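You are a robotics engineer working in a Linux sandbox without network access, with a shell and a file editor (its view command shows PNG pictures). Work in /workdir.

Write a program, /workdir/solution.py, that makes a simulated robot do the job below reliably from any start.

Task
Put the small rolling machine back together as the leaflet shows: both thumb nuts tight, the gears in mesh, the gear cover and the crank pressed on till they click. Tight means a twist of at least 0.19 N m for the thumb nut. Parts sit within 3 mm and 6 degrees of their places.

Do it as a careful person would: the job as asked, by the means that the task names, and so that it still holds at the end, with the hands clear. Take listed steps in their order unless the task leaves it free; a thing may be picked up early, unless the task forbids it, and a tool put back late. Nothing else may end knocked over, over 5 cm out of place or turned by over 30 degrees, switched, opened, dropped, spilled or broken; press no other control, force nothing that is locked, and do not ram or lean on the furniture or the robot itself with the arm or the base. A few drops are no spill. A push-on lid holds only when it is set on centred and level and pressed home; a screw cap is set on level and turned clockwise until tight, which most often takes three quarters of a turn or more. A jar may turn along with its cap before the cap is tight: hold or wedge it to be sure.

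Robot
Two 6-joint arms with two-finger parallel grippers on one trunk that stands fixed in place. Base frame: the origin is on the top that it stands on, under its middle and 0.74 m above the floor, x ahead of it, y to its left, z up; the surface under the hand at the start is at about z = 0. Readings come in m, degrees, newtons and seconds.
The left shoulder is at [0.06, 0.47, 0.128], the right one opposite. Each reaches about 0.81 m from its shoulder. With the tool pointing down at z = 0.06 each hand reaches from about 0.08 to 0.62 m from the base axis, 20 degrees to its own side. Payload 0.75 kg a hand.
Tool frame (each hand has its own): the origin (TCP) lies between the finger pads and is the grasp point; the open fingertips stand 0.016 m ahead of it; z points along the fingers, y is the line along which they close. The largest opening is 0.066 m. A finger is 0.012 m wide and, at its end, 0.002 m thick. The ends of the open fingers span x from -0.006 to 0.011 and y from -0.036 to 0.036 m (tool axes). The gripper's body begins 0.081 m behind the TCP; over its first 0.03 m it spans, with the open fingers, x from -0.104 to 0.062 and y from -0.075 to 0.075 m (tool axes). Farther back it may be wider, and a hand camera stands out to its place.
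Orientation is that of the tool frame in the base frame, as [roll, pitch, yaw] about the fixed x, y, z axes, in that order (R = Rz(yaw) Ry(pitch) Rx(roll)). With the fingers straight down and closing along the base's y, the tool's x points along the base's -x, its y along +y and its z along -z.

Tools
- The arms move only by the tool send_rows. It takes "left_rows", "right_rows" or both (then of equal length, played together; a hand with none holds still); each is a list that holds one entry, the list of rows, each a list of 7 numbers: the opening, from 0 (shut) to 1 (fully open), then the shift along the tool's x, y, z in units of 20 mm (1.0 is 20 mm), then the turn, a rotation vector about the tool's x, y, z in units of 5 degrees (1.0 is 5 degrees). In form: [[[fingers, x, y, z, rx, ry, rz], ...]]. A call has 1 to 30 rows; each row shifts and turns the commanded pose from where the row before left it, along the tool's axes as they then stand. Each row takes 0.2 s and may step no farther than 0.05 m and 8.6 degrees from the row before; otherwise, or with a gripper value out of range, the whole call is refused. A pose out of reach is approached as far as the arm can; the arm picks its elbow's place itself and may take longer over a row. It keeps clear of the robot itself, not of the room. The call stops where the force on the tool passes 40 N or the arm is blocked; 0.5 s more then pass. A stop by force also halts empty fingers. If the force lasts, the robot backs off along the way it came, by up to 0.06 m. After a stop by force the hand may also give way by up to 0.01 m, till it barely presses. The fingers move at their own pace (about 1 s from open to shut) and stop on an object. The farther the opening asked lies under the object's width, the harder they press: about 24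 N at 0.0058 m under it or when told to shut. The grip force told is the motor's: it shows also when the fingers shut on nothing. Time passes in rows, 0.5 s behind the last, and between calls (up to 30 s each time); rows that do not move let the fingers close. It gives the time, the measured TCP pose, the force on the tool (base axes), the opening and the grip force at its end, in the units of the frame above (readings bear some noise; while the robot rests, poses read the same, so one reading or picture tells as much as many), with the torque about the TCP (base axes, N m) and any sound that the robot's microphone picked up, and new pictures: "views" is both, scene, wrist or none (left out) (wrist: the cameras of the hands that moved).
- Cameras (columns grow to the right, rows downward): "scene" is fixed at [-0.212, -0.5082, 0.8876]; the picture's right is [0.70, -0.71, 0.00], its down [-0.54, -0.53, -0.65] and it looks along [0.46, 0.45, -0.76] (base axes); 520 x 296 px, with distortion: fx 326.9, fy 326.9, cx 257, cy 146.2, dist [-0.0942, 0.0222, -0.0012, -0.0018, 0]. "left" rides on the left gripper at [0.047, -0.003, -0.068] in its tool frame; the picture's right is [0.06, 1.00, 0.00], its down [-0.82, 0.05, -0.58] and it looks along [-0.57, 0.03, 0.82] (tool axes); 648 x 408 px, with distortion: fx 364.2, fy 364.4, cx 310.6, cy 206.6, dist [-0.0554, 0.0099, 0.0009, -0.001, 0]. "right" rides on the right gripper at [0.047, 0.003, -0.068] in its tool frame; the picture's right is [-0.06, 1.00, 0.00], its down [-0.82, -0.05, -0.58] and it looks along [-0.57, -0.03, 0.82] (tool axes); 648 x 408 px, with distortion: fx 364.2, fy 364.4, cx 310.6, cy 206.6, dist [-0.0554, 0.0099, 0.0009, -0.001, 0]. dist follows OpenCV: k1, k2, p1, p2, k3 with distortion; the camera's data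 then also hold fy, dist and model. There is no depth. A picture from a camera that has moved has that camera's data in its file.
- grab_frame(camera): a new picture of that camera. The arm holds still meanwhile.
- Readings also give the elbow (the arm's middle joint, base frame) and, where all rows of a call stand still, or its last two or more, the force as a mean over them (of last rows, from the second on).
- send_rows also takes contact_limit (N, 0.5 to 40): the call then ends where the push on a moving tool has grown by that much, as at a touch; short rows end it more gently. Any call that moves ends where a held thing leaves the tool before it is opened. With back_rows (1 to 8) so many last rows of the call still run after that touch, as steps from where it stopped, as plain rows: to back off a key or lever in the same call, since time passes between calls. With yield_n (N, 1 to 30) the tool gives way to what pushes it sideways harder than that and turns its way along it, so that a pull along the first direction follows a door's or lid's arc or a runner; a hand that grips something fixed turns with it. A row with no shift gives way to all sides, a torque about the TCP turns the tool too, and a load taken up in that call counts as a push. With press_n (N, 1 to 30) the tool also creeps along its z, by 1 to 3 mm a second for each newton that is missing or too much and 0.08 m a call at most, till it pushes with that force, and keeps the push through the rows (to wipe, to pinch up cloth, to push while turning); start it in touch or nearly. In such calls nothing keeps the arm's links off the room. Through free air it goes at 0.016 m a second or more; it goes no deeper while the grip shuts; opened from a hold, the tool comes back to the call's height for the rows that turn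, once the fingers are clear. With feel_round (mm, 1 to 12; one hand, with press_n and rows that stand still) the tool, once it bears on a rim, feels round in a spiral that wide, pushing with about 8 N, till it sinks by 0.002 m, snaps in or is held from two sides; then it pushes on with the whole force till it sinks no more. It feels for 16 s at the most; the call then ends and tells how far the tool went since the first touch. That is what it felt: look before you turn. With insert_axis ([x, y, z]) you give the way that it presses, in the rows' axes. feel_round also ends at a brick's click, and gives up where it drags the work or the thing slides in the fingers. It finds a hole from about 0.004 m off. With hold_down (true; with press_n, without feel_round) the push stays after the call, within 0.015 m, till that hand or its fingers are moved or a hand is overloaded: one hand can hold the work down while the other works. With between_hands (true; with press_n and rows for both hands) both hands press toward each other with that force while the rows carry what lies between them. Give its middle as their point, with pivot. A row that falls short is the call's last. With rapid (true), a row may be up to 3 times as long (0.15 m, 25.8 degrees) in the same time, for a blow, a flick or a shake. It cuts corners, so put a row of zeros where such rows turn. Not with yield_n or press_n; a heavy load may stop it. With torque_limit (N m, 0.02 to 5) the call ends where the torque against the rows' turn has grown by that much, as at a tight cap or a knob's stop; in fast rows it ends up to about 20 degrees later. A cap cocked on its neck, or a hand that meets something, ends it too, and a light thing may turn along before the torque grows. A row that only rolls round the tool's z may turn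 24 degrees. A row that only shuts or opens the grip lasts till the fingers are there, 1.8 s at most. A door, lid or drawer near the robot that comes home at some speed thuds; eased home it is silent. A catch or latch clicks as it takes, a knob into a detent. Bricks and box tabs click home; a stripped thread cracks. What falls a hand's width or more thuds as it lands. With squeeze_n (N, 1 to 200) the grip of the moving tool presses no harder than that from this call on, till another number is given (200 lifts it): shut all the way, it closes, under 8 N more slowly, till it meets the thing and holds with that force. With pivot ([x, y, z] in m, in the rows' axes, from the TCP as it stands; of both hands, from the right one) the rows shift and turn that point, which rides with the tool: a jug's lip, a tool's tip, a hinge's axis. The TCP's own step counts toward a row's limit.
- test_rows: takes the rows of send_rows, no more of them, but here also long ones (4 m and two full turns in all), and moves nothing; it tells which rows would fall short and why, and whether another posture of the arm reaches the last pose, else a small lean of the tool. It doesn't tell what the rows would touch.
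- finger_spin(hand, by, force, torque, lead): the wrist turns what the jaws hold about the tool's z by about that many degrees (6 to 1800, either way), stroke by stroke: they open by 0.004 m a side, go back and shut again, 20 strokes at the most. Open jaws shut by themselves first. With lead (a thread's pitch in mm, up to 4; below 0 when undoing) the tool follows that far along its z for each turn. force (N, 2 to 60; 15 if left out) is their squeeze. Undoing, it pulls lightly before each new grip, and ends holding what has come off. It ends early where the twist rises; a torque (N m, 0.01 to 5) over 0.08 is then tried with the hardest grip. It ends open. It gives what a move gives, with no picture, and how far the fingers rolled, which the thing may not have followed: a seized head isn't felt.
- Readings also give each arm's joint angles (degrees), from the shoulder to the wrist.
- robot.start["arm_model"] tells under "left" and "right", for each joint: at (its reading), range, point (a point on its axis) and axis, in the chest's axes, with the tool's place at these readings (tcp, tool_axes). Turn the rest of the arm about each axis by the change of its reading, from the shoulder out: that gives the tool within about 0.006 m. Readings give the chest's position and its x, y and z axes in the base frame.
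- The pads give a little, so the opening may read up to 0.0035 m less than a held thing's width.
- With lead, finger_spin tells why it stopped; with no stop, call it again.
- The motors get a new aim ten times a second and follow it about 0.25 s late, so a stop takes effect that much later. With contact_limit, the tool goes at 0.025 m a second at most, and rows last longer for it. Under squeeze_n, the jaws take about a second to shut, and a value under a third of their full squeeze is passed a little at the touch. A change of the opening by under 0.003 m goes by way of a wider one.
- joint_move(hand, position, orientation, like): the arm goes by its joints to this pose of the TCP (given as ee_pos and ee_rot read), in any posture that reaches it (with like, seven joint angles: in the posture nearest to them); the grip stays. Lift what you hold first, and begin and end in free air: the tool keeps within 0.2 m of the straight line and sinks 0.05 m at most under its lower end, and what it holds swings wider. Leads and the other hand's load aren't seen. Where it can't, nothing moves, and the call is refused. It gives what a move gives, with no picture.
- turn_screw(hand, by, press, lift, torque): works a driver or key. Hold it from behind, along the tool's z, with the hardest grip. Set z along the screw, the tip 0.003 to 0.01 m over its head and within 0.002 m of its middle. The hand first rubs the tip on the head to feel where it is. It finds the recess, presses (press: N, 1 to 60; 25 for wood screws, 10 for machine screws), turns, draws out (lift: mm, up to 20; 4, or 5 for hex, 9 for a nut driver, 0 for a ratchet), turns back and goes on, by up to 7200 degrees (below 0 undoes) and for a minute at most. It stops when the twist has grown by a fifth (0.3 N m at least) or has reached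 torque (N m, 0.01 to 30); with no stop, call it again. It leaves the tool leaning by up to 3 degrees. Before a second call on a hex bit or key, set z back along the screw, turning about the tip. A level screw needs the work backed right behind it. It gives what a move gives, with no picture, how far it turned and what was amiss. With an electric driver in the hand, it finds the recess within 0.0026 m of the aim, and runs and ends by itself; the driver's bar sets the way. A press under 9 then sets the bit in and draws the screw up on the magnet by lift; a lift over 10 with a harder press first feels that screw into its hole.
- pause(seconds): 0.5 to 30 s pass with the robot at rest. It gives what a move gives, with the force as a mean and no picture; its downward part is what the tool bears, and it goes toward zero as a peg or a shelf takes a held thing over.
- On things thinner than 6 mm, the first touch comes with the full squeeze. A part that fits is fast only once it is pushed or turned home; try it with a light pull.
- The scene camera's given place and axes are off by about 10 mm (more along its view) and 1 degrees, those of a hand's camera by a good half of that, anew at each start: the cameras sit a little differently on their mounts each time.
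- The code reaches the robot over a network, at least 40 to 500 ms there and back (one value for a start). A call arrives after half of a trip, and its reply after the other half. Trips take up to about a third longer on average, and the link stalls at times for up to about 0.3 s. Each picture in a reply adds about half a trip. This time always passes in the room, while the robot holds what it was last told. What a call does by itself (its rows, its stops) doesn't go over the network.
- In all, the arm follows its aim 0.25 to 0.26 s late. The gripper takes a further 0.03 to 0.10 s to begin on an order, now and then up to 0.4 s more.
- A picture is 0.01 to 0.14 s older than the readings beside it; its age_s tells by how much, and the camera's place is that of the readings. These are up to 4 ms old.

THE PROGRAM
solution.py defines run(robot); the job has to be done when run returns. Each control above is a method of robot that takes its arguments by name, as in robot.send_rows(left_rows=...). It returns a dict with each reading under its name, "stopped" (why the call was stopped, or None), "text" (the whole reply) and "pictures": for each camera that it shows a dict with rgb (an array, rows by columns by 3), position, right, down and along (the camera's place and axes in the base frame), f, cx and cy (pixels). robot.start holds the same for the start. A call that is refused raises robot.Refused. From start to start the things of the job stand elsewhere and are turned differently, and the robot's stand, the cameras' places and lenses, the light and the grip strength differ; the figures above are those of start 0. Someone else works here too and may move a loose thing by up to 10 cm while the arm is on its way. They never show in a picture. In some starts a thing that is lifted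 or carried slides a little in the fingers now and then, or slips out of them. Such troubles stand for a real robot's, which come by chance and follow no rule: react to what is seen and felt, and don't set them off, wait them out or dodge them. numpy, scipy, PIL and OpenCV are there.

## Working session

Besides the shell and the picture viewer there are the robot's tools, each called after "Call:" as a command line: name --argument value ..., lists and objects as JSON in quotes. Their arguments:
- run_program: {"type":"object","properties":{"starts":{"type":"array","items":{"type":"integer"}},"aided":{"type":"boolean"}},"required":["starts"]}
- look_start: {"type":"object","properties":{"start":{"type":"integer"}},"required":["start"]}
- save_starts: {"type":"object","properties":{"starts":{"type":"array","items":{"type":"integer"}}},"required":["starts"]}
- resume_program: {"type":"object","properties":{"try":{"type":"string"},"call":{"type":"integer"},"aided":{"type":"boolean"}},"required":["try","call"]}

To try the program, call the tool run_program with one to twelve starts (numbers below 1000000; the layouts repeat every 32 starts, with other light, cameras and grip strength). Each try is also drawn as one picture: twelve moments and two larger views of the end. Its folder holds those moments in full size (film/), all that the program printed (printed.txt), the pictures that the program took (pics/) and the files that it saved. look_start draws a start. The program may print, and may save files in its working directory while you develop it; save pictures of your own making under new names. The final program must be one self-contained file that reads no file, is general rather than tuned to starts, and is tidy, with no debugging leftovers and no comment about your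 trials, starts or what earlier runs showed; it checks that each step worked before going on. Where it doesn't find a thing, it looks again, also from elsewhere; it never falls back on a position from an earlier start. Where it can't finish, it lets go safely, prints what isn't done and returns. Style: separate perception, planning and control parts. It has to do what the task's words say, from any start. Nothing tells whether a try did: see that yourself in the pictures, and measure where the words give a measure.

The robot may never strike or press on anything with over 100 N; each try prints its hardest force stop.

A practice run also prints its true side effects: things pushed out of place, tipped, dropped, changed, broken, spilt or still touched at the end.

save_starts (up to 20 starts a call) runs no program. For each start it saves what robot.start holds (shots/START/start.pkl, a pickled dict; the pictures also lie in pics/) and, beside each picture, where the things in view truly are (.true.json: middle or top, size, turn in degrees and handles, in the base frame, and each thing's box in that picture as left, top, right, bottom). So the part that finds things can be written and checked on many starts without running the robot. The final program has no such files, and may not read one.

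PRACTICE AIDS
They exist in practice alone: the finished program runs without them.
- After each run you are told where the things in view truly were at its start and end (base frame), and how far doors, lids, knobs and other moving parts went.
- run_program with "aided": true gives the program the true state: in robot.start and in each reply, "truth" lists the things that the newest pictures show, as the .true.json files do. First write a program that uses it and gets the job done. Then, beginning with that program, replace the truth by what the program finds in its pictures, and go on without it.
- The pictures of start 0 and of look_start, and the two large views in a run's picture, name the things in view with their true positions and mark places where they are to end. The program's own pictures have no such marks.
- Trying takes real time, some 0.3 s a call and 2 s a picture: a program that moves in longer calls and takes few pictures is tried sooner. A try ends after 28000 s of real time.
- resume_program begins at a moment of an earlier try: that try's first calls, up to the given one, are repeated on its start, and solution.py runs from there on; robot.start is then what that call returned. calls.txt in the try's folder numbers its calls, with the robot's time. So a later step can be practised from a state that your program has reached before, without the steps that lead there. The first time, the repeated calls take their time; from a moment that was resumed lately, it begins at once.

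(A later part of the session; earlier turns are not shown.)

```bash
cd /workdir; cat src/j_crew.py
```

```text
# ---------------------------------------------------------------------------
# Control: both arms at the bench, moving about and looking
# ---------------------------------------------------------------------------

class Crew:
    """The two arms, of which one works at a time while the other stands aside."""

    def __init__(self, robot):
        self.left, self.right = self.arms = Arm(robot, "left"), Arm(robot, "right")
        self.bench = Bench([arm.chain.shoulder for arm in self.arms])
        self.active = None

    def other(self, arm):
        return self.right if arm is self.left else self.left

    def nearest(self, point):
        """The arm with an empty hand that is nearest to a point."""
        return min(self.arms, key=lambda arm: norm(arm.chain.shoulder - point) + 9 * bool(arm.load))

    @staticmethod
    def parked(arm):
        return arm.joints_for(tool_frame([0.32, 0.43 * arm.chain.sign, 0.28], -0.15 * arm.chain.sign))

    def space(self, arm, *skip, hand=None):
        """The room that an arm has once the other one stands aside: as it is, or with this bare hand."""
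        other = self.other(arm)
        aside = arm_points(other.chain, self.parked(other) if self.active is other else other.q)
        return Space(arm.chain, np.vstack([self.bench.points(*skip), aside]), self.bench.wall, self.bench.floor,
                     hand or hand_shape(round(arm.opening / MM)), None if hand else arm.load)

    def go(self, arm, q):
        if self.active is self.other(arm):
            self.park(self.active)
        self.active = arm
        for _ in range(4):
            space = self.space(arm)
            route = space.route(arm.q, q, 14 * MM) or space.route(arm.q, q, 5 * MM)
            if route is None:
                if space.gap(arm.q) > 8 * MM or not space.is_free_above(arm.q, 0.06):
                    break
                say("NOTE lift", space.gap(arm.q) / MM)  #dev
                arm.move(shift(z=0.06) @ arm.tool)
            elif arm.follow(route):
                say("go stopped", arm.reply["stopped"])  #dev
                arm.move(shift(z=0.02) @ arm.tool)
            else:
                if not arm.aim_known and not arm.load and space.gap(q) > 15 * MM:
                    before = arm.q  #dev
                    arm.take_aim(q + arm.bias(q) - arm.drift)
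                    say("retook aim", (before - q) / DEG, (arm.q - q) / DEG)  #dev
                return
        raise Trouble("there is no free way for the %s arm" % arm.side)

    def gets_to(self, arm, T):
        """Bring the tool to a pose; tells whether there was a way."""
        try:
            self.go(arm, arm.joints_for(T))
        except Trouble:
            say("NOTE", short_trace())  #dev
            return False
        return True

    def park(self, arm):
        self.go(arm, self.parked(arm))
        self.active = None

    def look(self, arm, target, distance, bearing=0.0, slant=0.3, screens=()):
        """A picture of a target; None if the arm has no view of it."""
        q = plan_view(self.space(arm), screens, arm.mount, target, distance, bearing, slant)
        if q is None:
            return None
        self.go(arm, q)
        return arm.picture()

    def sweep(self, coverage, take_in, enough, most):
        """Take the views of a coverage in turn until enough has been seen, or so many were taken."""
        while most and coverage.views:
            gain, arm, q = coverage.next_view(self.active)
            if enough(gain):
                return
            if self.space(arm).gap(q) > 18 * MM:
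                self.go(arm, q)
                picture = arm.picture()
                take_in(picture)
                coverage.add(picture, self.bench.things())
                say("sweep", arm.side, "%.3f" % gain)  #dev
                most -= 1

    def examine(self, hunch, known):
        """(support, thing) from close looks at what may be a lost thing."""
        arm, distance, pictures = self.nearest(hunch.middle), 0.16 + 0.9 * hunch.shape.size, []
        screens = [thing for thing in known if thing.distance(hunch.middle) < 0.15]
        for bearing, slant in ((0, 0.15), (1.3, 0.6), (-1.3, 0.6), (np.pi, 0.5), (0, 0.6)):
            if len(pictures) < 3:
                picture = self.look(arm, hunch.middle, distance, bearing, slant, screens) \
                    or self.look(self.other(arm), hunch.middle, distance, bearing, slant, screens)
                pictures += [picture] if picture else []
        support, T = identify(pictures, hunch, known)
        say("EXAMINED", hunch.shape.name, len(pictures), "%.2f" % support, six(hunch.pose), six(T))  #dev
        return support, settled(Thing(hunch.shape, T))

    def look_for(self, shape, places, known, pictures=(), most=40):
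        """Search the table for a thing; the longer that takes, the less is asked.

        The places are where it last was, and where it has since been thought to be but was not.
        """
        cells, table, leads, examined = table_cells(), self.bench.table, [], []

        def doubt(thing):
            strange = table.read(table.strange, thing.skin[None]).mean()
            return min(2 * strange, 1) + any(norm(thing.middle - place) < 0.025 for place in places[1:])

        def take_in(picture):
            for fit in hunches(picture, shape, known):
                hunch = Thing(shape, fit.pose)
                leads.append((fit.support - 0.2 * doubt(hunch), hunch))

        for picture in pictures:
            take_in(picture)
        for arm in self.arms:
            if not arm.load:
                arm.set_fingers(FULL_OPENING)
            arm.picture()
        chances = sum(np.exp(-norm((cells - place)[:, :2]) / 0.09) for place in (places[0], places[-1]))
        coverage = Coverage(cells, chances, self.arms)
        for n in range(most):
            support, hunch = max(leads, key=lambda lead: lead[0], default=(0, None))
            if support > max(0.7 - 0.04 * n, 0.4) and len(examined) <= 1 + n // 2:
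                support, thing = self.examine(hunch, known)
                examined.append((support - 0.15 * doubt(thing), thing))
                leads[:] = [lead for lead in leads if norm(lead[1].middle - hunch.middle) > 0.025]
            else:
                self.sweep(coverage, take_in, lambda _: False, 1)
            support, thing = max(examined, key=lambda result: result[0], default=(0, None))
            if support > max(0.71 - 0.012 * n, 0.52):
                return thing
        raise Trouble("the %s is lost" % shape.name)

    def find_machine(self):
        """The machine is not where it was: search for it from a safe height."""
        bench, machine = self.bench, self.bench.machine
        bench.floor = bench.FOG
        try:
            machine.pose = flat(self.look_for(machine.shape, [machine.middle], bench.things(machine)).pose)
        finally:
            bench.floor = 0.0
        say("FOUND machine", six(machine.pose))  #dev


def table_cells():
    """Points all over the part of the table that the arms can work on."""
    cells = sheet_of(np.arange(-0.08, 0.56, 0.015), np.arange(-0.42, 0.7, 0.015)).reshape(-1, 3)
    return cells[norm(np.abs(cells) - [0.06, 0.47, 0]) > 0.11]


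class Survey:
    """The first look round: calibrates both arms, finds the parts and maps the table."""

    VIEWS = (0.3, 0, 0.2), (0.3, 1.4, 0.5), (0.3, -1.4, 0.5), (0.3, 3.1, 0.4), (0.3, 0, 0.55), (0.27, 0, 0)

    def __init__(self, crew):
        self.crew, self.bench = crew, crew.bench
        self.pictures = {arm: [] for arm in crew.arms}

    def run(self):
        crew = self.crew
        for arm in (crew.right, crew.left):
            arm.draw_in()
        crew.park(crew.right)
        for arm in crew.arms:
            self.find_mount(arm)
        self.calibrate(crew.left, HOUSING, np.array([0.24, 0.12, 0]))
        plate = self.find_landmark(crew.left, PLATE, np.array([0.34, -0.04, 0]), rough=False)
        self.align(plate, self.calibrate(crew.right, PLATE, plate[:3, 3]))
        self.take_stock()

    @staticmethod
    def find_mount(arm):
        shots = []
        for opening in (0.03, 0.008, FULL_OPENING):
            arm.set_fingers(opening)
            arm.picture()
            shots.append((Picture(arm.reply["pictures"][arm.side]), arm.opening))
        arm.mount = fit_mount(shots, arm.mount)

    def find_landmark(self, arm, shape, near, rough):
        """The pose of a large thing, looked for round a likely place."""
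        cells, found = table_cells(), []

        def spread_of(thing):
            return rest_spread(shape, thing.pose, *((4, 10, 3) if rough else (2.5,)))

        def take_in(picture):
            found.extend(sightings(Overhead(picture), shape, laid_out(shape), spread_of, least=0.75))

        self.crew.sweep(Coverage(cells, np.exp(-norm(cells - near) / 0.06), [arm]), take_in, lambda _: found, 12)
        if not found:
            raise Trouble("the %s was not found" % shape.name)
        return flat(found[0].pose) @ laid_out(shape)

    def calibrate(self, arm, shape, near):
        """Learn an arm's errors from views all round one thing; gives that thing's pose."""
        mount = arm.mount
        for attempt in range(3):
            arm.mount, arm.chain.offsets, arm.chain.sag = mount, np.zeros(6), np.zeros(3)
            calibration = Calibration(arm.chain, mount, self.find_landmark(arm, shape, near, rough=True))
            pictures = []
            for distance, bearing, slant in self.VIEWS:
                landmark = Thing(shape, calibration.landmark())
                picture = self.crew.look(arm, landmark.middle * [1, 1, 0.6], distance + 0.03 * (shape is PLATE),
                                         bearing + 0.6 * attempt, slant)
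                if picture and calibration.take_in(picture, shape):
                    arm.mount = calibration.mount()
                    pictures.append(picture)
            if calibration.agreeing >= 5 - (attempt > 0):
                self.pictures[arm] = pictures
                say("calibrated", arm.side, len(pictures), calibration.x[:9] / DEG, np.round(calibration.misses, 0))  #dev
                return calibration.landmark()
        raise Trouble("the %s arm could not be calibrated" % arm.side)

    def align(self, by_left, by_right):
        """Correct both waists so that the arms agree on where one thing lies."""
        left, right = (np.cross(Z, T[:3, 3] - arm.chain.shoulder)[:2]
                       for arm, T in zip(self.crew.arms, (by_left, by_right)))
        turns = np.linalg.solve(np.c_[left, -right], (by_right - by_left)[:2, 3])
        say("align", turns / DEG, "yaw left", wrap(yaw_of(by_left) + turns[0] - yaw_of(by_right) - turns[1], np.pi) / DEG)  #dev
        if np.abs(turns).max() < 4.5 * DEG:
            for arm, turn in zip(self.crew.arms, turns):
                arm.chain.offsets = arm.chain.offsets - arm.chain.sign * turn * np.eye(6)[0]

    def take_stock(self):
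        crew, bench = self.crew, self.bench
        search, pictures = Search(), []
        cells = table_cells()
        left_side = cells[(cells[:, 1] > 0.1) & (cells[:, 1] < 0.58) & (cells[:, 0] > 0.05)]
        cells = np.vstack([cells, left_side[::2] + 0.08 * Z])
        coverage = Coverage(cells, np.ones(len(cells)), crew.arms)

        def take_in(picture):
            search.add(picture)
            pictures.append(picture)

        for arm, earlier in self.pictures.items():
            for picture in earlier:
                picture.pose = arm.chain.true_pose(picture.joints) @ arm.mount
                take_in(picture)
                coverage.add(picture, bench.things())
        crew.sweep(coverage, take_in, lambda gain: gain < 0.02 and not search.missing(), 24)
        found = search.found()
        if HOUSING in search.missing():
            raise Trouble("the housing was not found")
        bench.machine = next(thing for thing in found if thing.shape is HOUSING)
        bench.parts = [thing for thing in found if thing.shape is not HOUSING]
        bench.fixtures += [Thing(REST, shift(z=-PLATE_REST) @ part.pose) for part in found if part.shape is PLATE]
        for _ in range(4):
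            if find_rack(crew, pictures, RACKED):
                break
            crew.sweep(coverage, take_in, lambda _: False, 3)
        else:
            raise Trouble("the rack was not found")
        for picture in pictures:
            bench.table.add(picture, bench.things())
        bench.read_map()
        bench.floor = 0.0


def find_rack(crew, pictures, racked):
    """Find the rack by the parts in it and enter both; tells whether that worked."""
    bench = crew.bench
    for guess in rack_guesses(pictures, racked):
        things = [Thing(shape, guess @ pose(p=np.array(place) * MM)) for shape, place in racked]
        picture = crew.look(crew.left, apply(guess, 0.08 * Z), 0.32, slant=0.35)
        pictures += [picture] if picture else []
        seen = []
        for thing, (_, place) in zip(things, racked):
            others = [other for other in things if other is not thing] + [Thing(RACK, guess)]
            views = sorted(pictures, key=lambda view: -view.shows(thing.skin).mean())[:3]
            fit = max((locate(view, thing.shape, thing.pose, rest_spread(thing.shape, thing.pose, 5, 1), others)
                       for view in views), key=lambda fit: fit.support * min(fit.count, 80))
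            if fit.support > 0.6:
                thing.pose = upright([*fit.pose[:2, 3], thing.pose[2, 3]], yaw_of(guess))
                seen.append((np.array(place[:2]) * MM, fit.pose[:2, 3]))
        say("rack", six(guess), len(seen))  #dev
        if len(seen) >= max(len(racked) - 1, 1):
            bench.rack = Thing(RACK, level_fit(*map(np.array, zip(*seen))) if len(seen) > 2 else guess)
            for thing in things:
                thing.pose = upright(thing.pose[:3, 3], yaw_of(bench.rack.pose))
            bench.parts += things
            return True
    return False
```

```bash
cd /workdir; cat src/l_fit.py
```

```text
# ---------------------------------------------------------------------------
# Control: setting a part into the machine
# ---------------------------------------------------------------------------

def machine_spread(machine, across, up, lean, turn):
    return spread_about([0, 0, machine.shape.points[:, 2].mean()], across, across, up, lean, lean, turn)


def see_machine(bench, picture, hiding, least=30):
    """Correct the machine's pose by a picture; tells whether it shows the machine there."""
    machine, others = bench.machine, hiding + bench.near(bench.machine)
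    middle = machine.shape.points.mean(0)
    level = upright([*apply(machine.pose, middle)[:2], middle[2]], yaw_of(machine.pose)) @ pose(p=-middle)
    fit = track(picture, machine.shape, level, machine_spread(machine, 1, 0.7, 0.2, 0.4),
                machine_spread(machine, 5, 1, 0.3, 3), others)
    if fit.support > 0.55 and fit.count > least:
        machine.pose = fit.pose
        return True
    return False


def see_fitted(picture, machine, step, yaw):
    """How a part stands off its place, as a pose in the place's frame; None if the picture does not show it."""
    place, shape = machine.pose @ step.place(yaw), step.shape
    guesses = [place @ pose(rot(lean * DEG * Y)) for lean in ((-4, -2, 0, 2, 4) if shape is WIPER else (0,))]
    fit = max((locate(picture, shape, guess, rest_spread(shape, guess, 0.8, 4, 1), [machine]) for guess in guesses),
              key=lambda fit: fit.evidence)
    say("CHECK", shape.name, "%.2f" % fit.support, six(inv(place) @ fit.pose), fit.count)  #dev
    return inv(place) @ fit.pose if fit.support > 0.5 and fit.count > 15 else None


class Fitting:
    """Takes the part that an arm holds down through the gates of its step; heights are in mm."""

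    TRIALS = [(r * np.cos(a), r * np.sin(a), turn) for r, a, turn in
              zip(np.sqrt(np.linspace(-0.6, 7, 40).clip(0)), np.arange(40) * 2.4, itertools.cycle((0, 0, 1, -1, 0)))]

    def __init__(self, crew, arm, step, yaw, scatter):
        self.crew, self.bench, self.arm, self.step, self.yaw = crew, crew.bench, arm, step, yaw
        self.scatter, self.top, self.fall, arm.latched = scatter, step.rest + step.rise / MM, 0, False

    def tool_at(self, height, x=0, y=0, turn=0):
        shape, tool = self.step.shape, inv(self.arm.load.pose)
        aside = self.scatter * np.array([x, y, 0]) * MM
        if is_tall(shape):
            # A tall part can swing about the line along which the fingers close, but not along it.
            aside = 1.6 * aside - 0.9 * (aside @ tool[:3, 1]) * tool[:3, 1]
        turn *= self.scatter * {GEAR: 4, PLATE: 0.3}.get(shape, 1) * DEG
        place = upright(np.array([self.step.x, 0, height]) * MM, self.yaw + turn)
        return self.bench.machine.pose @ place @ pose(p=aside) @ tool

    @property
    def height(self):
        return apply(inv(self.bench.machine.pose), self.arm.held.pose[:3, 3])[2] / MM

    def tell(self, *words):  #dev
        say("  ", *words, six(inv(self.bench.machine.pose @ upright((self.step.x * MM, 0, 0), self.yaw)) @ self.arm.held.pose), self.arm.force)  #dev

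    def run(self):
        """Set the part in; where that fails, it is lifted out of the machine again."""
        self.inspect()
        try:
            for gate, floor in zip(self.step.gates, self.step.gates[1:] + (self.step.rest,)):
                self.pass_gate(gate, floor)
            if self.fall > MM:
                self.descend(self.step.rest + self.fall / MM)
            else:
                self.press_home()
        except Trouble:
            self.lift_out()
            raise

    def lift_out(self):
        self.arm.move(shift(z=max(self.top - self.height, 0) * MM) @ self.arm.tool, pace=0.006, free=False)

    def see(self):
        picture = self.arm.picture()
        self.arm.see_load(picture, [self.bench.machine])
        return see_machine(self.bench, picture, [self.arm.held])

    def inspect(self):
        """Measure part and machine in one picture from a lookout, and hover over the place."""
        crew, arm, step, machine = self.crew, self.arm, self.step, self.bench.machine
        berth = step.berth(machine, self.yaw)
        options = place_options(crew.space(arm, hand=hand_on(arm.pinch)), step.shape, inv(arm.load.pose), berth)
        self.fall = (options[0][1] - berth.pose)[2, 3] if options else berth.falls[-1]
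        if options:
            self.yaw = yaw_of(inv(machine.pose) @ options[0][1])
        elif not is_tall(step.shape):
            raise Trouble("the %s cannot be set in as it is held" % step.shape.name)
        lookouts = plan_inspection(crew.space(arm), arm.preview, machine, machine_spread(machine, 4, 1, 0.3, 1.5),
                                   np.array([step.x, 0, step.gates[-1]]) * MM, self.tool_at(self.top))
        looked = False
        for lookout, rise in itertools.islice(lookouts, 4):
            if crew.gets_to(arm, lookout):
                looked = True
                if self.see():
                    arm.move(shift(z=rise) @ self.tool_at(self.top))
                    arm.move(self.tool_at(self.top))
                    return
        if looked:
            crew.find_machine()
        raise Trouble("the machine is not seen from over the place of the %s" % step.shape.name)

    def look_again(self, gate, n):
        """Before a new try at a gate: the part may have given way in the fingers."""
        tall = is_tall(self.step.shape)
        if gate == self.step.gates[0] and (n % (4 if tall else 8) == 0 or tall and n % 2 == 0 and self.arm.bears):
            self.lift_out()
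            self.inspect()
        elif not tall:
            self.hover(gate + 3, (0, 0, 0), False, 0)
            self.see()

    def hover(self, height, trial, free, tries):
        """Hold the part at a height over its place; tells whether it got down there."""
        T = self.tool_at(height, *trial)
        self.descend(height + 12)
        self.arm.move(T, pace=0.005, free=False)
        if self.height > height + 3.5 and self.arm.bears:
            self.tell("NOTE blocked")  #dev
            self.arm.move(self.tool_at(self.height + 4), free=False)
            return False
        self.arm.settle(T, 0.6 * MM, 1.5 * MM, point=self.arm.load.pose[:3, 3], tries=tries, free=free)
        return True

    def descend(self, height):
        """Go down a stretch on which nothing should be in the way."""
        while self.height > height + 4:
            goal = max(height, self.height - 20)
            self.arm.move(self.tool_at(goal), pace=0.006, free=False)
            if self.height > goal + 7:
                raise Trouble("the %s is stuck on its way down" % self.step.shape.name)
            if goal == height:
                break

    def pass_gate(self, gate, floor):
        """Peck lightly at a gate, a little to all sides if need be, until the part goes through."""
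        free, blocked = gate == self.step.gates[0], 0
        for n, trial in enumerate(self.TRIALS):
            if n:
                self.look_again(gate, n)
            if not self.hover(gate + 3, trial, free, 6 if free else 2):
                blocked += 1
            elif self.sinks(gate, floor, trial):
                return
            if blocked == 6:
                break
        raise Trouble("the %s does not go in" % self.step.shape.name)

    def sinks(self, gate, floor, trial):
        """Lower the part by stages into a gate that has free way down to a floor; tells whether it follows."""
        self.tell("hover")  #dev
        stages = [(gate - 3.5, gate - 1.2), (gate - 6.5, max(gate - 3, floor + 2.3))]
        if gate - floor > (10.5 if floor == self.step.rest else 14):
            stages += [(gate - 9, gate - 4.8), (gate - 11.5, gate - 7)]
        for n, (aim, height) in enumerate(stages):
            self.arm.move(self.tool_at(aim, *trial), pace=0.003, free=False)
            self.tell(*(("on",) if n else ("PECK", gate)))  #dev
            if self.height > height and (n or self.arm.force[2] > 3):
                return False
        return True

    def press_home(self):
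        arm, step = self.arm, self.step
        self.descend(step.rest + 8)
        for depth in (3, 6, 9, 13, 17, 22):
            arm.move(self.tool_at(step.rest - depth), pace=0.003, free=False)
            self.tell("seat", depth)  #dev
            if arm.latched if step.clicks else self.height < step.rest + 2 or depth > 6:
                break
        else:
            raise Trouble("the %s does not click home" % step.shape.name)
        if not step.clicks and self.height > step.rest + 6:
            raise Trouble("the %s does not go down to its place" % step.shape.name)
        # A light pull undoes the click, so such a part is let go while it is still pressed.
        arm.move(shift(z=-2 * MM) @ arm.tool if step.clicks else self.tool_at(self.height + 0.5), free=False)


class NutDriver:
    """Turns a nut down its thread, stroke by stroke, and tightens it."""

    OPENING, RISE, SEATED, TIGHT = 0.031, 0.03, 0.15, 0.22
    FREE_RUN = 5.75 * 360 * DEG

    def __init__(self, crew, step, nut):
        self.crew, self.bench, self.step, self.nut = crew, crew.bench, step, nut
        self.arm, self.grips, self.turned = None, None, 0

    def run(self):
        for _ in range(3):
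            self.move_in()
            try:
                tight = self.drive()
            except Trouble:
                say("NOTE", short_trace())  #dev
                tight = False
            if not self.look_from_above():
                self.crew.find_machine()
                self.centre()
            if tight:
                return
        raise Trouble("the thumb nut does not get tight")

    def move_in(self):
        """Choose the arm and its stroke, and bring the open fingers over the nut."""
        crew, nut = self.crew, self.nut
        plans = [(*plan_stroke(crew.space(arm, nut, hand=hand_shape(24, 7)), nut.pose), arm) for arm in crew.arms]
        _, self.grips, self.arm = min(plans, key=lambda plan: plan[0])
        say("stroke plans", ["%.1f" % plan[0] for plan in plans], self.grips and (len(self.grips), 180 - lean_of(self.grips[0]) / DEG))  #dev
        if self.grips is None:
            raise Trouble("no arm can turn the thumb nut")
        self.arm.set_fingers(self.OPENING + 5 * MM)
        crew.go(self.arm, self.arm.joints_for(shift(z=self.RISE) @ nut.pose @ self.grips[0]))

    def drive(self):
        """Long strokes while the nut runs free, then slow ones; tells whether their twist twice got high enough."""
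        slow = [upright((0, 0, 0), -2.5 * DEG * k) @ self.grips[0] @ shift(-2.5 * MM) for k in range(20)]
        stops, stopped = [], False
        while len(stops) < 30:
            room = int((self.FREE_RUN - self.turned) / STROKE_STEP)
            if room > 2 and not stopped:
                stopped = self.stroke(self.grips[:room + 1], torque_limit=self.SEATED)
            else:
                stopped = self.stroke(slow, torque_limit=self.TIGHT)
                stops.append(stopped)
            if sum(stops[-6:]) == 2:
                # A stop twists back a little, so the last stroke runs on until the fingers slip.
                self.stroke(slow)
                return True
        return False

    def centre(self):
        place = self.bench.machine.pose @ self.step.place()
        self.nut.pose = pose(self.nut.pose[:3, :3], [*place[:2, 3], self.nut.pose[2, 3]])

    def see(self, picture):
        """Correct the poses of machine and nut by a picture; tells whether it shows the machine where it was."""
        nut = self.nut
        if not see_machine(self.bench, picture, [nut], least=10):
            return False
        self.centre()
        tight, wide = (rest_spread(NUT, nut.pose, across, 1, 0.1) for across in (1.5, 4))
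        fit = track(picture, NUT, nut.pose, tight, wide, [self.bench.machine])
        if fit.support > 0.5:
            place = np.r_[fit.pose[:2, 3], np.clip(fit.pose[2, 3], PLATE_TOP * MM, (PLATE_TOP + THREAD) * MM)]
            nut.pose = pose(nut.pose[:3, :3], place)
            say("   nut at", fit.pose[:3, 3] / MM)  #dev
        return True

    def look_from_above(self):
        """Lift the open fingers off the nut and measure anew, as the twist may have turned the machine."""
        arm = self.arm
        arm.set_fingers(self.OPENING + 5 * MM)
        arm.move(shift(z=self.RISE + (self.nut.pose @ self.grips[0] - arm.tool)[2, 3]) @ arm.tool)
        return self.see(arm.picture())

    def take_hold(self, grip):
        """Shut the fingers on the nut; where it is not right between them, they come down on it anew."""
        arm = self.arm
        for attempt in range(4):
            if attempt or not self.see(arm.picture()) or norm((self.nut.pose @ grip - arm.tool)[:3, 3]) > 6 * MM:
                say("NOTE anew" if attempt or norm((self.nut.pose @ grip - arm.tool)[:3, 3]) < 0.02 else "anew", attempt, (self.nut.pose @ grip - arm.tool)[:3, 3] / MM)  #dev
                if not self.look_from_above():
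                    break
                arm.move(shift(z=self.RISE / 2) @ self.nut.pose @ grip)
                arm.move(self.nut.pose @ grip)
                self.see(arm.picture())
            arm.settle(self.nut.pose @ grip, 0.8 * MM, 1.0 * MM, 2 * DEG, PAD * Z, 4)
            arm.set_fingers(0)
            if abs(arm.opening - PINCHES[NUT][0].width * MM) < 3.5 * MM:
                return
        raise Trouble("the fingers do not find the thumb nut")

    def stroke(self, grips, **limit):
        """Grip the nut, turn through these grips and go back open; tells whether the twist rose to the limit."""
        arm = self.arm
        self.take_hold(grips[0])
        joints, before = [arm.joints_for(self.nut.pose @ grip) for grip in grips], arm.tool
        stopped = arm.follow(joints[1:], free=False, **limit) or ""
        angle = (10 * DEG - yaw_of(arm.tool @ inv(before))) % (2 * np.pi) - 10 * DEG
        self.turned += angle
        say("  stroke %.0f" % (angle / DEG), limit, stopped[:50], arm.torque, arm.force, arm.opening)  #dev
        arm.set_fingers(self.OPENING)
        arm.follow(joints[np.argmin([travel(q, arm.q) for q in joints])::-1])
        return "torque" in stopped


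def nudge_wiper(crew, step):
    """Push a wiper that leans outward in its slot upright with the shut fingertips."""
    machine, side = crew.bench.machine, np.sign(step.x)
    plans = [(*plan_nudge(crew.space(arm, hand=hand_shape(0)), machine.pose, side), arm) for arm in crew.arms]
    _, poses, arm = min(plans, key=lambda plan: plan[0])
    if poses is None:
        raise Trouble("no arm can reach the wiper that leans")
    arm.set_fingers(0)
    crew.go(arm, arm.joints_for(poses[0]))
    before = machine.pose
    see_machine(crew.bench, arm.picture(), [])
    outside, beside, pushed = (machine.pose @ inv(before) @ T for T in poses)
    near = blend(beside, outside, 0.25)
    arm.move(near)
    arm.settle(near, 0.7 * MM, 2 * MM, DEG)
    for T in (beside, pushed, pushed, beside):
        arm.move(T, pace=0.002)
        say("NOTE nudge" if T is pushed else "  nudge", arm.side, apply(inv(machine.pose) @ arm.tool, [4 * MM, 0, 16 * MM]) / MM, arm.force)  #dev
    arm.move(outside)
```

```bash
cd /workdir; cat src/m_job.py; cat src/h_grasp.py
```

```text
# ---------------------------------------------------------------------------
# Control: the steps of the leaflet
# ---------------------------------------------------------------------------

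class Job:
    def __init__(self, robot):
        self.crew = Crew(robot)
        self.bench, self.fetcher = self.crew.bench, Fetcher(self.crew)
        self.done, self.gear_turn = 0, 0.0

    def run(self):
        Survey(self.crew).run()
        self.assemble()

    def assemble(self):
        for step in STEPS[self.done:]:
            keep(self, "step %d %s" % (self.done, step.shape.name))  #dev
            self.do(step)
            self.done += 1
            self.bench.machine.shape = machine_shape(self.done)
            if step.shape is WIPER:
                self.straighten(step)
        keep(self, "step 15 wipers")  #dev
        for step in STEPS:
            if step.shape is WIPER:
                self.straighten(step)

    def goal(self, step):
        return step.berth(self.bench.machine, self.yaw_for(step))

    def yaw_for(self, step):
        """A part's turn in the machine; the second gear's teeth go between those of the first."""
        return TOOTH / 2 - self.gear_turn if step.shape is GEAR and step.x < 0 else 0.0

    def do(self, step):
        part = self.seat(step)
        if step.shape is NUT:
            NutDriver(self.crew, step, part).run()
        self.bench.parts.remove(part)

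    def seat(self, step):
        """Set a part in until it is seen to sit in its place; gives the part."""
        self.fetcher, setbacks = Fetcher(self.crew), 0
        for _ in range(8):
            try:
                self.put_back()
                part = self.set_in(step)
                if part and self.sits(step, part):
                    return part
            except Dropped as drop:
                say("DROPPED", step.shape.name, drop.part.middle / MM)  #dev
                self.fetcher.find_again(step.shape, drop.part.middle)
            except Trouble:
                say("NOTE setback", short_trace())  #dev
                setbacks += 1
                if setbacks == 3:
                    raise
        raise Trouble("the %s does not sit in its place" % step.shape.name)

    def set_in(self, step):
        """Fetch a part, set it into the machine and let go of it; gives the part, or None if it would not go in."""
        twins = [self.goal(later) for later in STEPS[self.done + 1:] if later.shape is step.shape]
        arm = self.fetcher.fetch(step.shape, self.goal(step), twins[0] if twins else None)
        for scatter in (1, 1.5, 2):
            try:
                Fitting(self.crew, arm, step, self.yaw_for(step), scatter).run()
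                break
            except Trouble:
                say("NOTE", short_trace())  #dev
                continue
        else:
            return None
        part = arm.let_go()
        self.bench.parts.append(part)
        arm.move(shift(z=max(clearing(part, arm.tool), step.rise if step.rise < 0.06 else 0)) @ arm.tool)
        return part

    def measure(self, step, yaw, is_right):
        """How a part stands off its place, from looks across the machine; None if it is not seen there.

        One look will do if it shows the part right; else the middle one of three counts.
        """
        crew, machine, arm, offs = self.crew, self.bench.machine, self.crew.active, []
        arm.set_fingers(FULL_OPENING)
        across = wrap(yaw_of(machine.pose) + np.pi / 2 - yaw_to(arm.chain.shoulder - machine.middle), np.pi)
        for bearing in across + np.array([0, np.pi, 0.7, -0.7]):
            middle = Thing(step.shape, machine.pose @ step.place(yaw)).middle
            picture = crew.look(arm, middle, 0.24 if is_tall(step.shape) else 0.18, bearing, 0.7)
            if picture and see_machine(self.bench, picture, []):
                off = see_fitted(picture, Thing(machine_shape(self.done, step), machine.pose), step, yaw)
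                offs += [] if off is None else [untwist(off)]
                if len(offs) == 3 or len(offs) == 1 and is_right(twist(offs[0])):
                    break
        return twist(np.median(offs, 0)) if offs else None

    def sits(self, step, part):
        """Look whether a part sits in its place, and note where it is."""
        shape, machine = step.shape, self.bench.machine
        yaw, fast = yaw_of(inv(machine.pose) @ part.pose), self.crew.active.latched or not step.clicks

        def is_home(off):
            turned = shape is CRANK and abs(yaw + yaw_of(off)) > 4 * DEG
            return off[2, 3] < (2.5 if shape is PLATE else 3.5) * MM and norm(off[:2, 3]) < 3.5 * MM \
                and lean_of(off) < 7 * DEG and not turned

        off = self.measure(step, yaw, is_home)
        if off is None:
            return not self.lies_about(part) and fast
        part.pose = machine.pose @ step.place(yaw) @ off
        if shape is GEAR and step.x > 0:
            self.gear_turn = yaw + yaw_of(off)
        return fast and is_home(off)

    def lies_about(self, part):
        """Whether a part that was felt to go home but is not seen there lies on the table; it is then entered there."""
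        try:
            part.pose = self.crew.look_for(part.shape, [part.middle], self.bench.things(part), most=6).pose
        except Trouble:
            return False
        return True

    def straighten(self, step):
        """A wiper can stay leaning outward in its slot; it is then pushed upright."""
        def stands(off):
            return np.sign(step.x) * apply(off, WIPER.bounds.mean(0))[0] < 2 * MM

        for _ in range(4):
            off = self.measure(step, 0.0, stands)
            if off is None or stands(off):
                return
            nudge_wiper(self.crew, step)
        raise Trouble("a wiper does not stay upright")

    def put_back(self):
        """Set down what a hand still holds."""
        for arm in self.crew.arms:
            if arm.load:
                self.fetcher.put_down(arm, self.fetcher.source)

    def stand_clear(self):
        self.put_back()
        if self.crew.active:
            self.crew.park(self.crew.active)


def run(robot):
    job = Job(robot)
    for stage in (job.run, job.stand_clear):
        try:
            stage()
        except Exception as trouble:
            left = [step.shape.name for step in STEPS[job.done:]]
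            print("Stopped: %s. Not fitted: %s." % (trouble, ", ".join(left) or "nothing"))


# ---------------------------------------------------------------------------
# Planning: grips that suit both where a part waits and where it goes
# ---------------------------------------------------------------------------

PAD, EYE = np.array([[1, 0, 9], [47, 0, -68]]) * MM
TIP_ENDS, TIP_ROOM = (np.array([[back, 0, 16], [9.5, 0, 16]]) * MM for back in (-2, -5))
TILTS = np.array([0] + [sign * tilt for tilt in (*range(6, 42, 3), *range(42, 180, 6)) for sign in (1, -1)]) * DEG
STEEPEST, STROKE_STEP, SPARE, RELEASE = 61 * DEG, 15 * DEG, 12 * MM, 9 * MM


@dataclass
class Grip:
    pinch: Pinch
    tool: np.ndarray         # in the part's frame
    symmetry: np.ndarray     # the turn of the waiting part's frame that this is meant for


def tool_on(pinch, turn, tilt, pad):
    return pose(rot(turn * DEG), pinch.middle * MM * Z) @ tool_frame((0, 0, 0), 0, tilt) @ shift(-pad * MM, 0, -PAD[2])


def raised(tool, up, least, ends=TIP_ENDS):
    """A tool moved up as far as it takes for its fingertips to be at a height."""
    return pose(p=up * max(0, least - (apply(tool, ends) @ up).min())) @ tool


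def over_ground(tool, thing):
    """A grip on a thing, moved up so that the fingertips clear what the thing rests on."""
    ground = thing.heights[0] * (thing.heights[0] > 16 * MM and thing.shape is not PLATE)
    return raised(tool, thing.pose[2, :3], ground + MM - thing.pose[2, 3])


def hand_on(pinch):
    """The room that a hand takes as it holds a part and lets go of it."""
    return hand_shape(pinch.width, RELEASE / MM)


def clearing(thing, tool):
    """How far a tool rises from a thing until it is clear of it."""
    return thing.heights[1] - apply(tool, TIP_ROOM)[:, 2].min() + 14 * MM


def way_up(tool):
    """The steepest way along which the fingers slide off what they hold."""
    return unit(Z - tool[2, 1] * tool[:3, 1])


def attitude_cost(tool):
    """A cost for a tool that does not point straight down, or does not close level."""
    tilt, slope = np.pi - lean_of(tool), np.pi / 2 - arc(abs(tool[2, 1]))
    return tilt + 3 * slope if tilt < STEEPEST and slope < 35 * DEG else np.inf


def end_on(shape, eye):
    """How nearly a wiper shows only its end to an eye at a place in its frame, from 0 to 1."""
    return max(0, 1 - shape.distance(np.array([[eye[0], eye[1], 0.05]]))[0] / (6 * MM)) * (shape is WIPER)


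def blindness(shape, tool, tilt):
    """A cost for a grip in which a large part hides its place, or its own foot, from the camera."""
    hiding = np.clip(-tilt, 0, 0.6) ** 2 * (is_tall(shape) or shape is PLATE)
    return 8 * hiding + 3 * end_on(shape, apply(tool, EYE))


def column_cost(space, T, rise, wanted):
    """The cost of moving the tool up and down over a pose."""
    joints = [space.chain.joints_for(pose(p=h * way_up(T)) @ T) for h in (0, rise / 2, rise)]
    if any(q is None for q in joints) or np.abs(joints[0] - joints[-1]).max() > 70 * DEG:
        return np.inf
    least = np.inf
    for q in joints:
        least = min(least, space.gap(q, table=False))
        if least < 0.5 * MM:
            return np.inf
    return max(map(strain, joints)) + 3 * max(0, 1 - least / wanted) ** 2


def softness(chain, T):
    """A cost for fine work far out, where the arm gives way."""
    return (norm((T[:3, 3] - chain.shoulder)[:2]) / 0.52) ** 6


def place_options(space, shape, tool, goal):
    """(cost, pose) of a gripped part at its goal, in all its like-looking turns, the best first."""
    options = []
    for fall in goal.falls:
        for T in (shift(z=fall) @ goal.pose @ spin for spin in shape.spins):
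            if attitude_cost(T @ tool) < np.inf and abs((T @ tool)[2, 1]) < 0.2:
                rise = max(goal.rise - fall, clearing(Thing(shape, T), T @ tool))
                options.append((column_cost(space, T @ tool, rise, 6 * MM) + fall / 0.02, T))
        if any(cost < 3 for cost, _ in options):
            break
    return sorted((option for option in options if option[0] < np.inf), key=lambda option: option[0])


def passes(shape, pinch, tool, up):
    """Whether the hand gets down to a grip without meeting other portions of the part."""
    skin = apply(inv(tool), np.vstack([shape.skin - h * up for h in (0, 0.01, 0.025)]))
    return hand_shape(pinch.width + 4).distance(skin).min() > -0.5 * MM


class GripPlanner:
    """Finds the grips with which one arm can carry one part from berth to berth, unlike those already tried."""

    def __init__(self, space, shape, tried=()):
        self.shape, self.chain, self.tried, self.known = shape, space.chain, tried, {}
        self.spaces = {pinch: space.with_hand(hand_on(pinch)) for pinch in PINCHES[shape]}
        self.tools = [(pinch, tilt, tool_on(pinch, turn, tilt, pad)) for pinch in PINCHES[shape]
                      for turn in pinch.turns for tilt in TILTS for pad in pinch.pads]

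    def drafts(self, source, goal):
        """(cost of the attitudes, pinch, tool, symmetries at the source) of the grips worth a closer look."""
        shape = self.shape
        for pinch, tilt, tool in self.tools:
            end = min((goal.pose @ spin for spin in shape.spins[::len(shape.spins) // 2 or 1]),
                      key=lambda T: attitude_cost(T @ tool))
            if attitude_cost(end @ tool) == np.inf or abs((end @ tool)[2, 1]) > 0.2:
                continue
            starts = [(attitude_cost(source.pose @ turn @ tool), turn) for turn in shape.symmetries]
            least = min(cost for cost, _ in starts)
            if least < np.inf:
                tool = raised(tool, Z, pinch.tips * MM, TIP_ROOM) if lean_of(end) < 10 * DEG else tool
                cost = least + attitude_cost(end @ tool) + blindness(shape, tool, tilt)
                cost += 0.5 * PINCHES[shape].index(pinch)
                turns = [(start - least, turn) for start, turn in starts if start < least + 0.7]
                yield cost, pinch, over_ground(tool, Thing(shape, end)), turns

    def dislike(self, T):
        scale = sigmas(30, 30, 30, 25, 25, 25)
        return sum(3 * np.exp(-norm(untwist(inv(other) @ T) / scale) ** 2) for other in self.tried)

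    def cost_at(self, goal, pinch, tool):
        key = goal, pinch, tool.round(4).tobytes()
            options = place_options(self.spaces[pinch], self.shape, tool, goal)
            self.known[key] = options[0][0] if options else np.inf

    def plan(self, source, goal, most=np.inf):
        """(cost, grip) of the best grip; the cost is endless if there is none for less than the most."""
        best, least = None, most
        reach = softness(self.chain, goal.pose) + 0.45 * softness(self.chain, source.pose)
        for fixed, pinch, draft, starts in sorted(self.drafts(source, goal), key=lambda draft: draft[0]):
            if reach + fixed > least:
                break
            options = []
            for extra, turn in starts:
                part = Thing(self.shape, source.pose @ turn)
                tool = over_ground(draft, part)
                T = part.pose @ tool
                rise = max(source.rise, clearing(part, T))
                extra += self.dislike(T) + column_cost(self.spaces[pinch], T, rise, 10 * MM)
                options.append((extra, tool, turn))
            cost, tool, turn = min(options, key=lambda option: option[0])
            if reach + fixed + cost < least and passes(self.shape, pinch, tool, (source.pose @ turn)[2, :3]):
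                cost += reach + fixed + self.cost_at(goal, pinch, tool)
                if cost < least:
                    best, least = Grip(pinch, tool, turn), cost
        return (least, best) if best else (np.inf, None)


def table_berths(room, shape, rest, farness):
    """Berths on free table in which a part rests like this, at up to six places, the least far first."""
    spots = sheet_of(np.arange(0.11, 0.45, 0.02), np.arange(-0.26, 0.45, 0.02)).reshape(-1, 3)
    yaws = np.arange(0, 2 * np.pi if lean_of(rest) > DEG else shape.period or DEG, 30 * DEG)
    turned_rests = [upright((0, 0, 0), yaw) @ rest for yaw in yaws]
    gaps = np.array([room(spots[:, None] + apply(T, shape.skin[::2])).min(1) for T in turned_rests]).T
    costs = np.array([farness(pose(p=spot)) for spot in spots]) + 2 * np.maximum(0, 1 - gaps.max(1) / 0.04) ** 2
    for _ in range(6):
        k = costs.argmin()
        yield [Berth(pose(p=spots[k]) @ T) for T, gap in zip(turned_rests, gaps[k]) if gap > 10 * MM]
        costs[norm(spots - spots[k]) < 0.05] = np.inf


def plan_relay(planners, source, goal, room):
    """(cost, index of the planner, berth) for laying a part where, and as, it can be gripped better.

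    A berth from which no grip leads to the goal will do if the part lies nearer to upright in it,
    or at worst if it can be stood up from there.
    """
    shape, best = planners[0].shape, (np.inf, 0, None)
    angle, fallen, _ = nearest_rest(Thing(shape, source.pose))
    takers = sorted(planners, key=lambda planner: softness(planner.chain, goal.pose))

    def farness(T):
        return softness(takers[0].chain, T) + min(softness(planner.chain, T) + softness(planner.chain, source.pose)
                                                  for planner in planners)

    def prospect(berth, index, most):
        if index < fallen or angle > 5 * DEG:
            most = min(most, 20 + 5 * index + farness(berth.pose))
        for taker in takers:
            most = min(most, taker.plan(berth, goal, most)[0])
        for taker, yaw in itertools.product(takers, (0, np.pi) if index == fallen > 0 and most > 40 else ()):
            most = min(most, 40 + taker.plan(berth, Berth(flat(berth.pose) @ pose(rot(yaw * Z))), most - 40)[0])
        return most

    for index, rest in enumerate(resting(shape)[:max(fallen + 1, 2)]):
        wobble = {LONG_ROLLER: 6, SHORT_ROLLER: 6, WIPER: 5, TUBE: 1}.get(shape, 0) if index == 0 else 0.5
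        if not any(planners[0].drafts(source, Berth(rest))):
            continue
        for tried, berths in enumerate(table_berths(room, shape, rest, farness)):
            if best[0] < wobble + 2.5 + 0.6 * tried + np.pi * (fallen > 0):
                break
            for berth in berths:
                onward = wobble + prospect(berth, index, best[0] - wobble)
                for k, giver in enumerate(planners):
                    if onward < best[0] - 0.01:
                        cost = onward + giver.plan(source, berth, best[0] - onward)[0]
                        best = (cost, k, berth) if cost < best[0] else best
    return best


def plan_inspection(space, preview, machine, spread, point, hover):
    """Lookouts from which the camera sees the machine past the load, each with its height over the hover."""
    home, options, given = space.chain.joints_for(hover), [], []
    if home is None:
        raise Trouble("the machine is out of reach")
    offsets = [np.zeros(3)] + [r * np.array([np.cos(a), np.sin(a), 0])
                               for r in (0.03, 0.05, 0.08, 0.12, 0.17) for a in (np.arange(8) * np.pi / 4)]
    for rise, offset in itertools.product((0, 0.025, 0.055), offsets):
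        T = pose(p=machine.pose[:3, :3] @ offset + rise * Z) @ hover
        q = space.chain.joints_for(T)
        if q is not None and np.abs(q - home).max() < 50 * DEG:
            load = Thing(space.load.shape, T @ space.load.pose)
            doubt, count = doubt_left(preview(q), machine, spread, point, [load])
            cost = doubt / (0.25 * MM) + 3 * max(0, 1 - count / 90) + (norm(offset) + rise) / 0.08 + strain(q)
            options.append((cost + 2 * (space.load.shape is WIPER and abs(offset[1]) < 0.02), T, rise))
    for cost, T, rise in sorted(options, key=lambda option: option[0]):
        if any(norm(T[:3, 3] - other) < 0.05 for other in given):
            continue
        joints = [space.chain.joints_for(blend(T, shift(z=rise) @ hover, t)) for t in np.arange(7) / 6]
        if all(q is not None and space.gap(q) > wanted * MM for q, wanted in zip(joints, (6, 2, 1, 0, 0, -0.5, -0.5))):
            say("inspection", (T - hover)[:3, 3] / MM @ machine.pose[:3, :3], "cost %.2f" % cost)  #dev
            given.append(T[:3, 3])
            yield T, rise
    yield hover, 0.0


def plan_stroke(space, nut):
    """(cost, grips) for the longest clockwise turn of a nut; the grips are in the nut's frame."""
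    best = np.inf, None
    turns = -np.arange(24) * STROKE_STEP / DEG
    for tilt in TILTS[np.abs(TILTS) < 50 * DEG]:
        fixed = 3 * abs(tilt) + softness(space.chain, nut)
        if best[0] < fixed + 1:
            break
        grips = [raised(tool_on(PINCHES[NUT][0], turn * Z, tilt, 0), Z, 9.5 * MM, TIP_ROOM) for turn in turns]
        joints = [space.chain.joints_for(nut @ grip) for grip in grips]
        free = [q is not None and np.all(np.minimum(q - Chain.LOW, Chain.HIGH - q) > 2 * DEG)
                and space.gap(q) > 2.5 * MM for q in joints]
        for first in np.flatnonzero(free):
            run = [first]
            while len(run) < 23 and free[(run[-1] + 1) % 24] \
                    and np.abs(joints[(run[-1] + 1) % 24] - joints[run[-1]]).max() < 45 * DEG:
                run.append((run[-1] + 1) % 24)
            cost = fixed + 20 / max(len(run) - 1, 0.01)
            if len(run) > 4 and cost < best[0] and column_cost(space, nut @ grips[first], 0.035, 6 * MM) < np.inf:
                best = cost, [grips[k] for k in run]
    return best


def plan_nudge(space, machine, side):
    """(cost, poses) on which shut fingertips reach in beside a wiper that leans outward and push it upright."""
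    best = np.inf, None
    yaws, tilts = (90, -90, 75, -75, 105, -105), (35, -35, 45, -45, 60, -60, 75, -75)
    for yaw, tilt, height in itertools.product(yaws, tilts, (80, 62)):
        face = np.sign(yaw * tilt)
        T = tool_frame((0, 0, 0), yaw * DEG, tilt * DEG) @ shift(-(8.7 if tilt > 0 else -1.2) * MM, 0, -16 * MM)
        poses = [machine @ pose(p=np.array([side * (SLOT_X + x), face * y, height]) * MM) @ T
                 for x, y in ((12, 55), (12, 6), (4.3, 6))]
        joints = [space.chain.joints_for(T) for T in poses]
        if all(q is not None and space.gap(q) > gap * MM for q, gap in zip(joints, (10, 1, -4))):
            awkward = (abs(tilt) + abs(abs(yaw) - 90) * 3 - height) / 90
            cost = max(map(strain, joints)) + softness(space.chain, machine) + awkward
            best = min(best, (cost, poses), key=lambda option: option[0])
    return best


def cramp(space, room, points):
    """A cost for points on the table that a hand finds hard to get at."""
    low = 1 - np.minimum(room(points[None]) / 0.035, 1)
    high = 1 - np.minimum(space.tree.query(points * [1, 1, 0] + 0.1 * Z, distance_upper_bound=0.13)[0] / 0.13, 1)
    spot = points.mean(0)
    return np.mean(low ** 2 + high) + 0.3 * softness(space.chain, pose(p=np.abs(spot) * [1, space.chain.sign, 0]))


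def plan_shove(space, part, room):
    """(cost, first pose, shift) of shut fingertips that push a fallen part to where it is less cramped."""
    skin, ground = part.skin, part.heights[0]
    foot = skin[skin[:, 2] < ground + 0.02] * [1, 1, 0]
    leeway = min(space.tree.query(skin)[0].min(), 6 * MM) - 1.5 * MM
    ways, best = [], (cramp(space, room, skin) - 0.02, None, None)
    for heading in np.arange(24) * 15 * DEG:
        way = rot(heading * Z)[:, 0]
        for length in np.arange(1, 15) * 5 * MM:
            if space.tree.query(skin + length * way)[0].min() < leeway:
                break
            if round(length / MM) % 15 == 10:
                ways.append((cramp(space, room, skin + length * way), heading, length))
    for cost, heading, length in sorted(ways):
        way = rot(heading * Z)[:, 0]
        along, across, _ = ((foot - foot.mean(0)) @ rot(heading * Z)).T
        start = foot.mean(0) + (along[np.abs(across) < 9 * MM].min(initial=0) - 10 * MM) * way
        for tilt, turn in itertools.product((0, 20, -20, 40, -40, 58, -58), (90, -90, 0, 180, 45, -45, 135, -135)):
            if cost + abs(tilt) / 500 >= best[0]:
                break
            first = tool_frame(start, heading + turn * DEG, tilt * DEG) @ pose(p=-TIP_ENDS.mean(0))
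            first = raised(first, Z, max(ground, 0) + 1.5 * MM)
            push = (length + 7 * MM) * way
            if all(column_cost(space, pose(p=t * push) @ first, 0.04, 5 * MM) < 3.5 for t in (0, 1, 0.5)) \
                    and space.hand.distance(apply(inv(first), np.vstack([skin, skin - 0.02 * Z]))).min() > 1.5 * MM:
                best = cost + abs(tilt) / 500, first, push
    return best if best[1] is not None else (np.inf, None, None)
```

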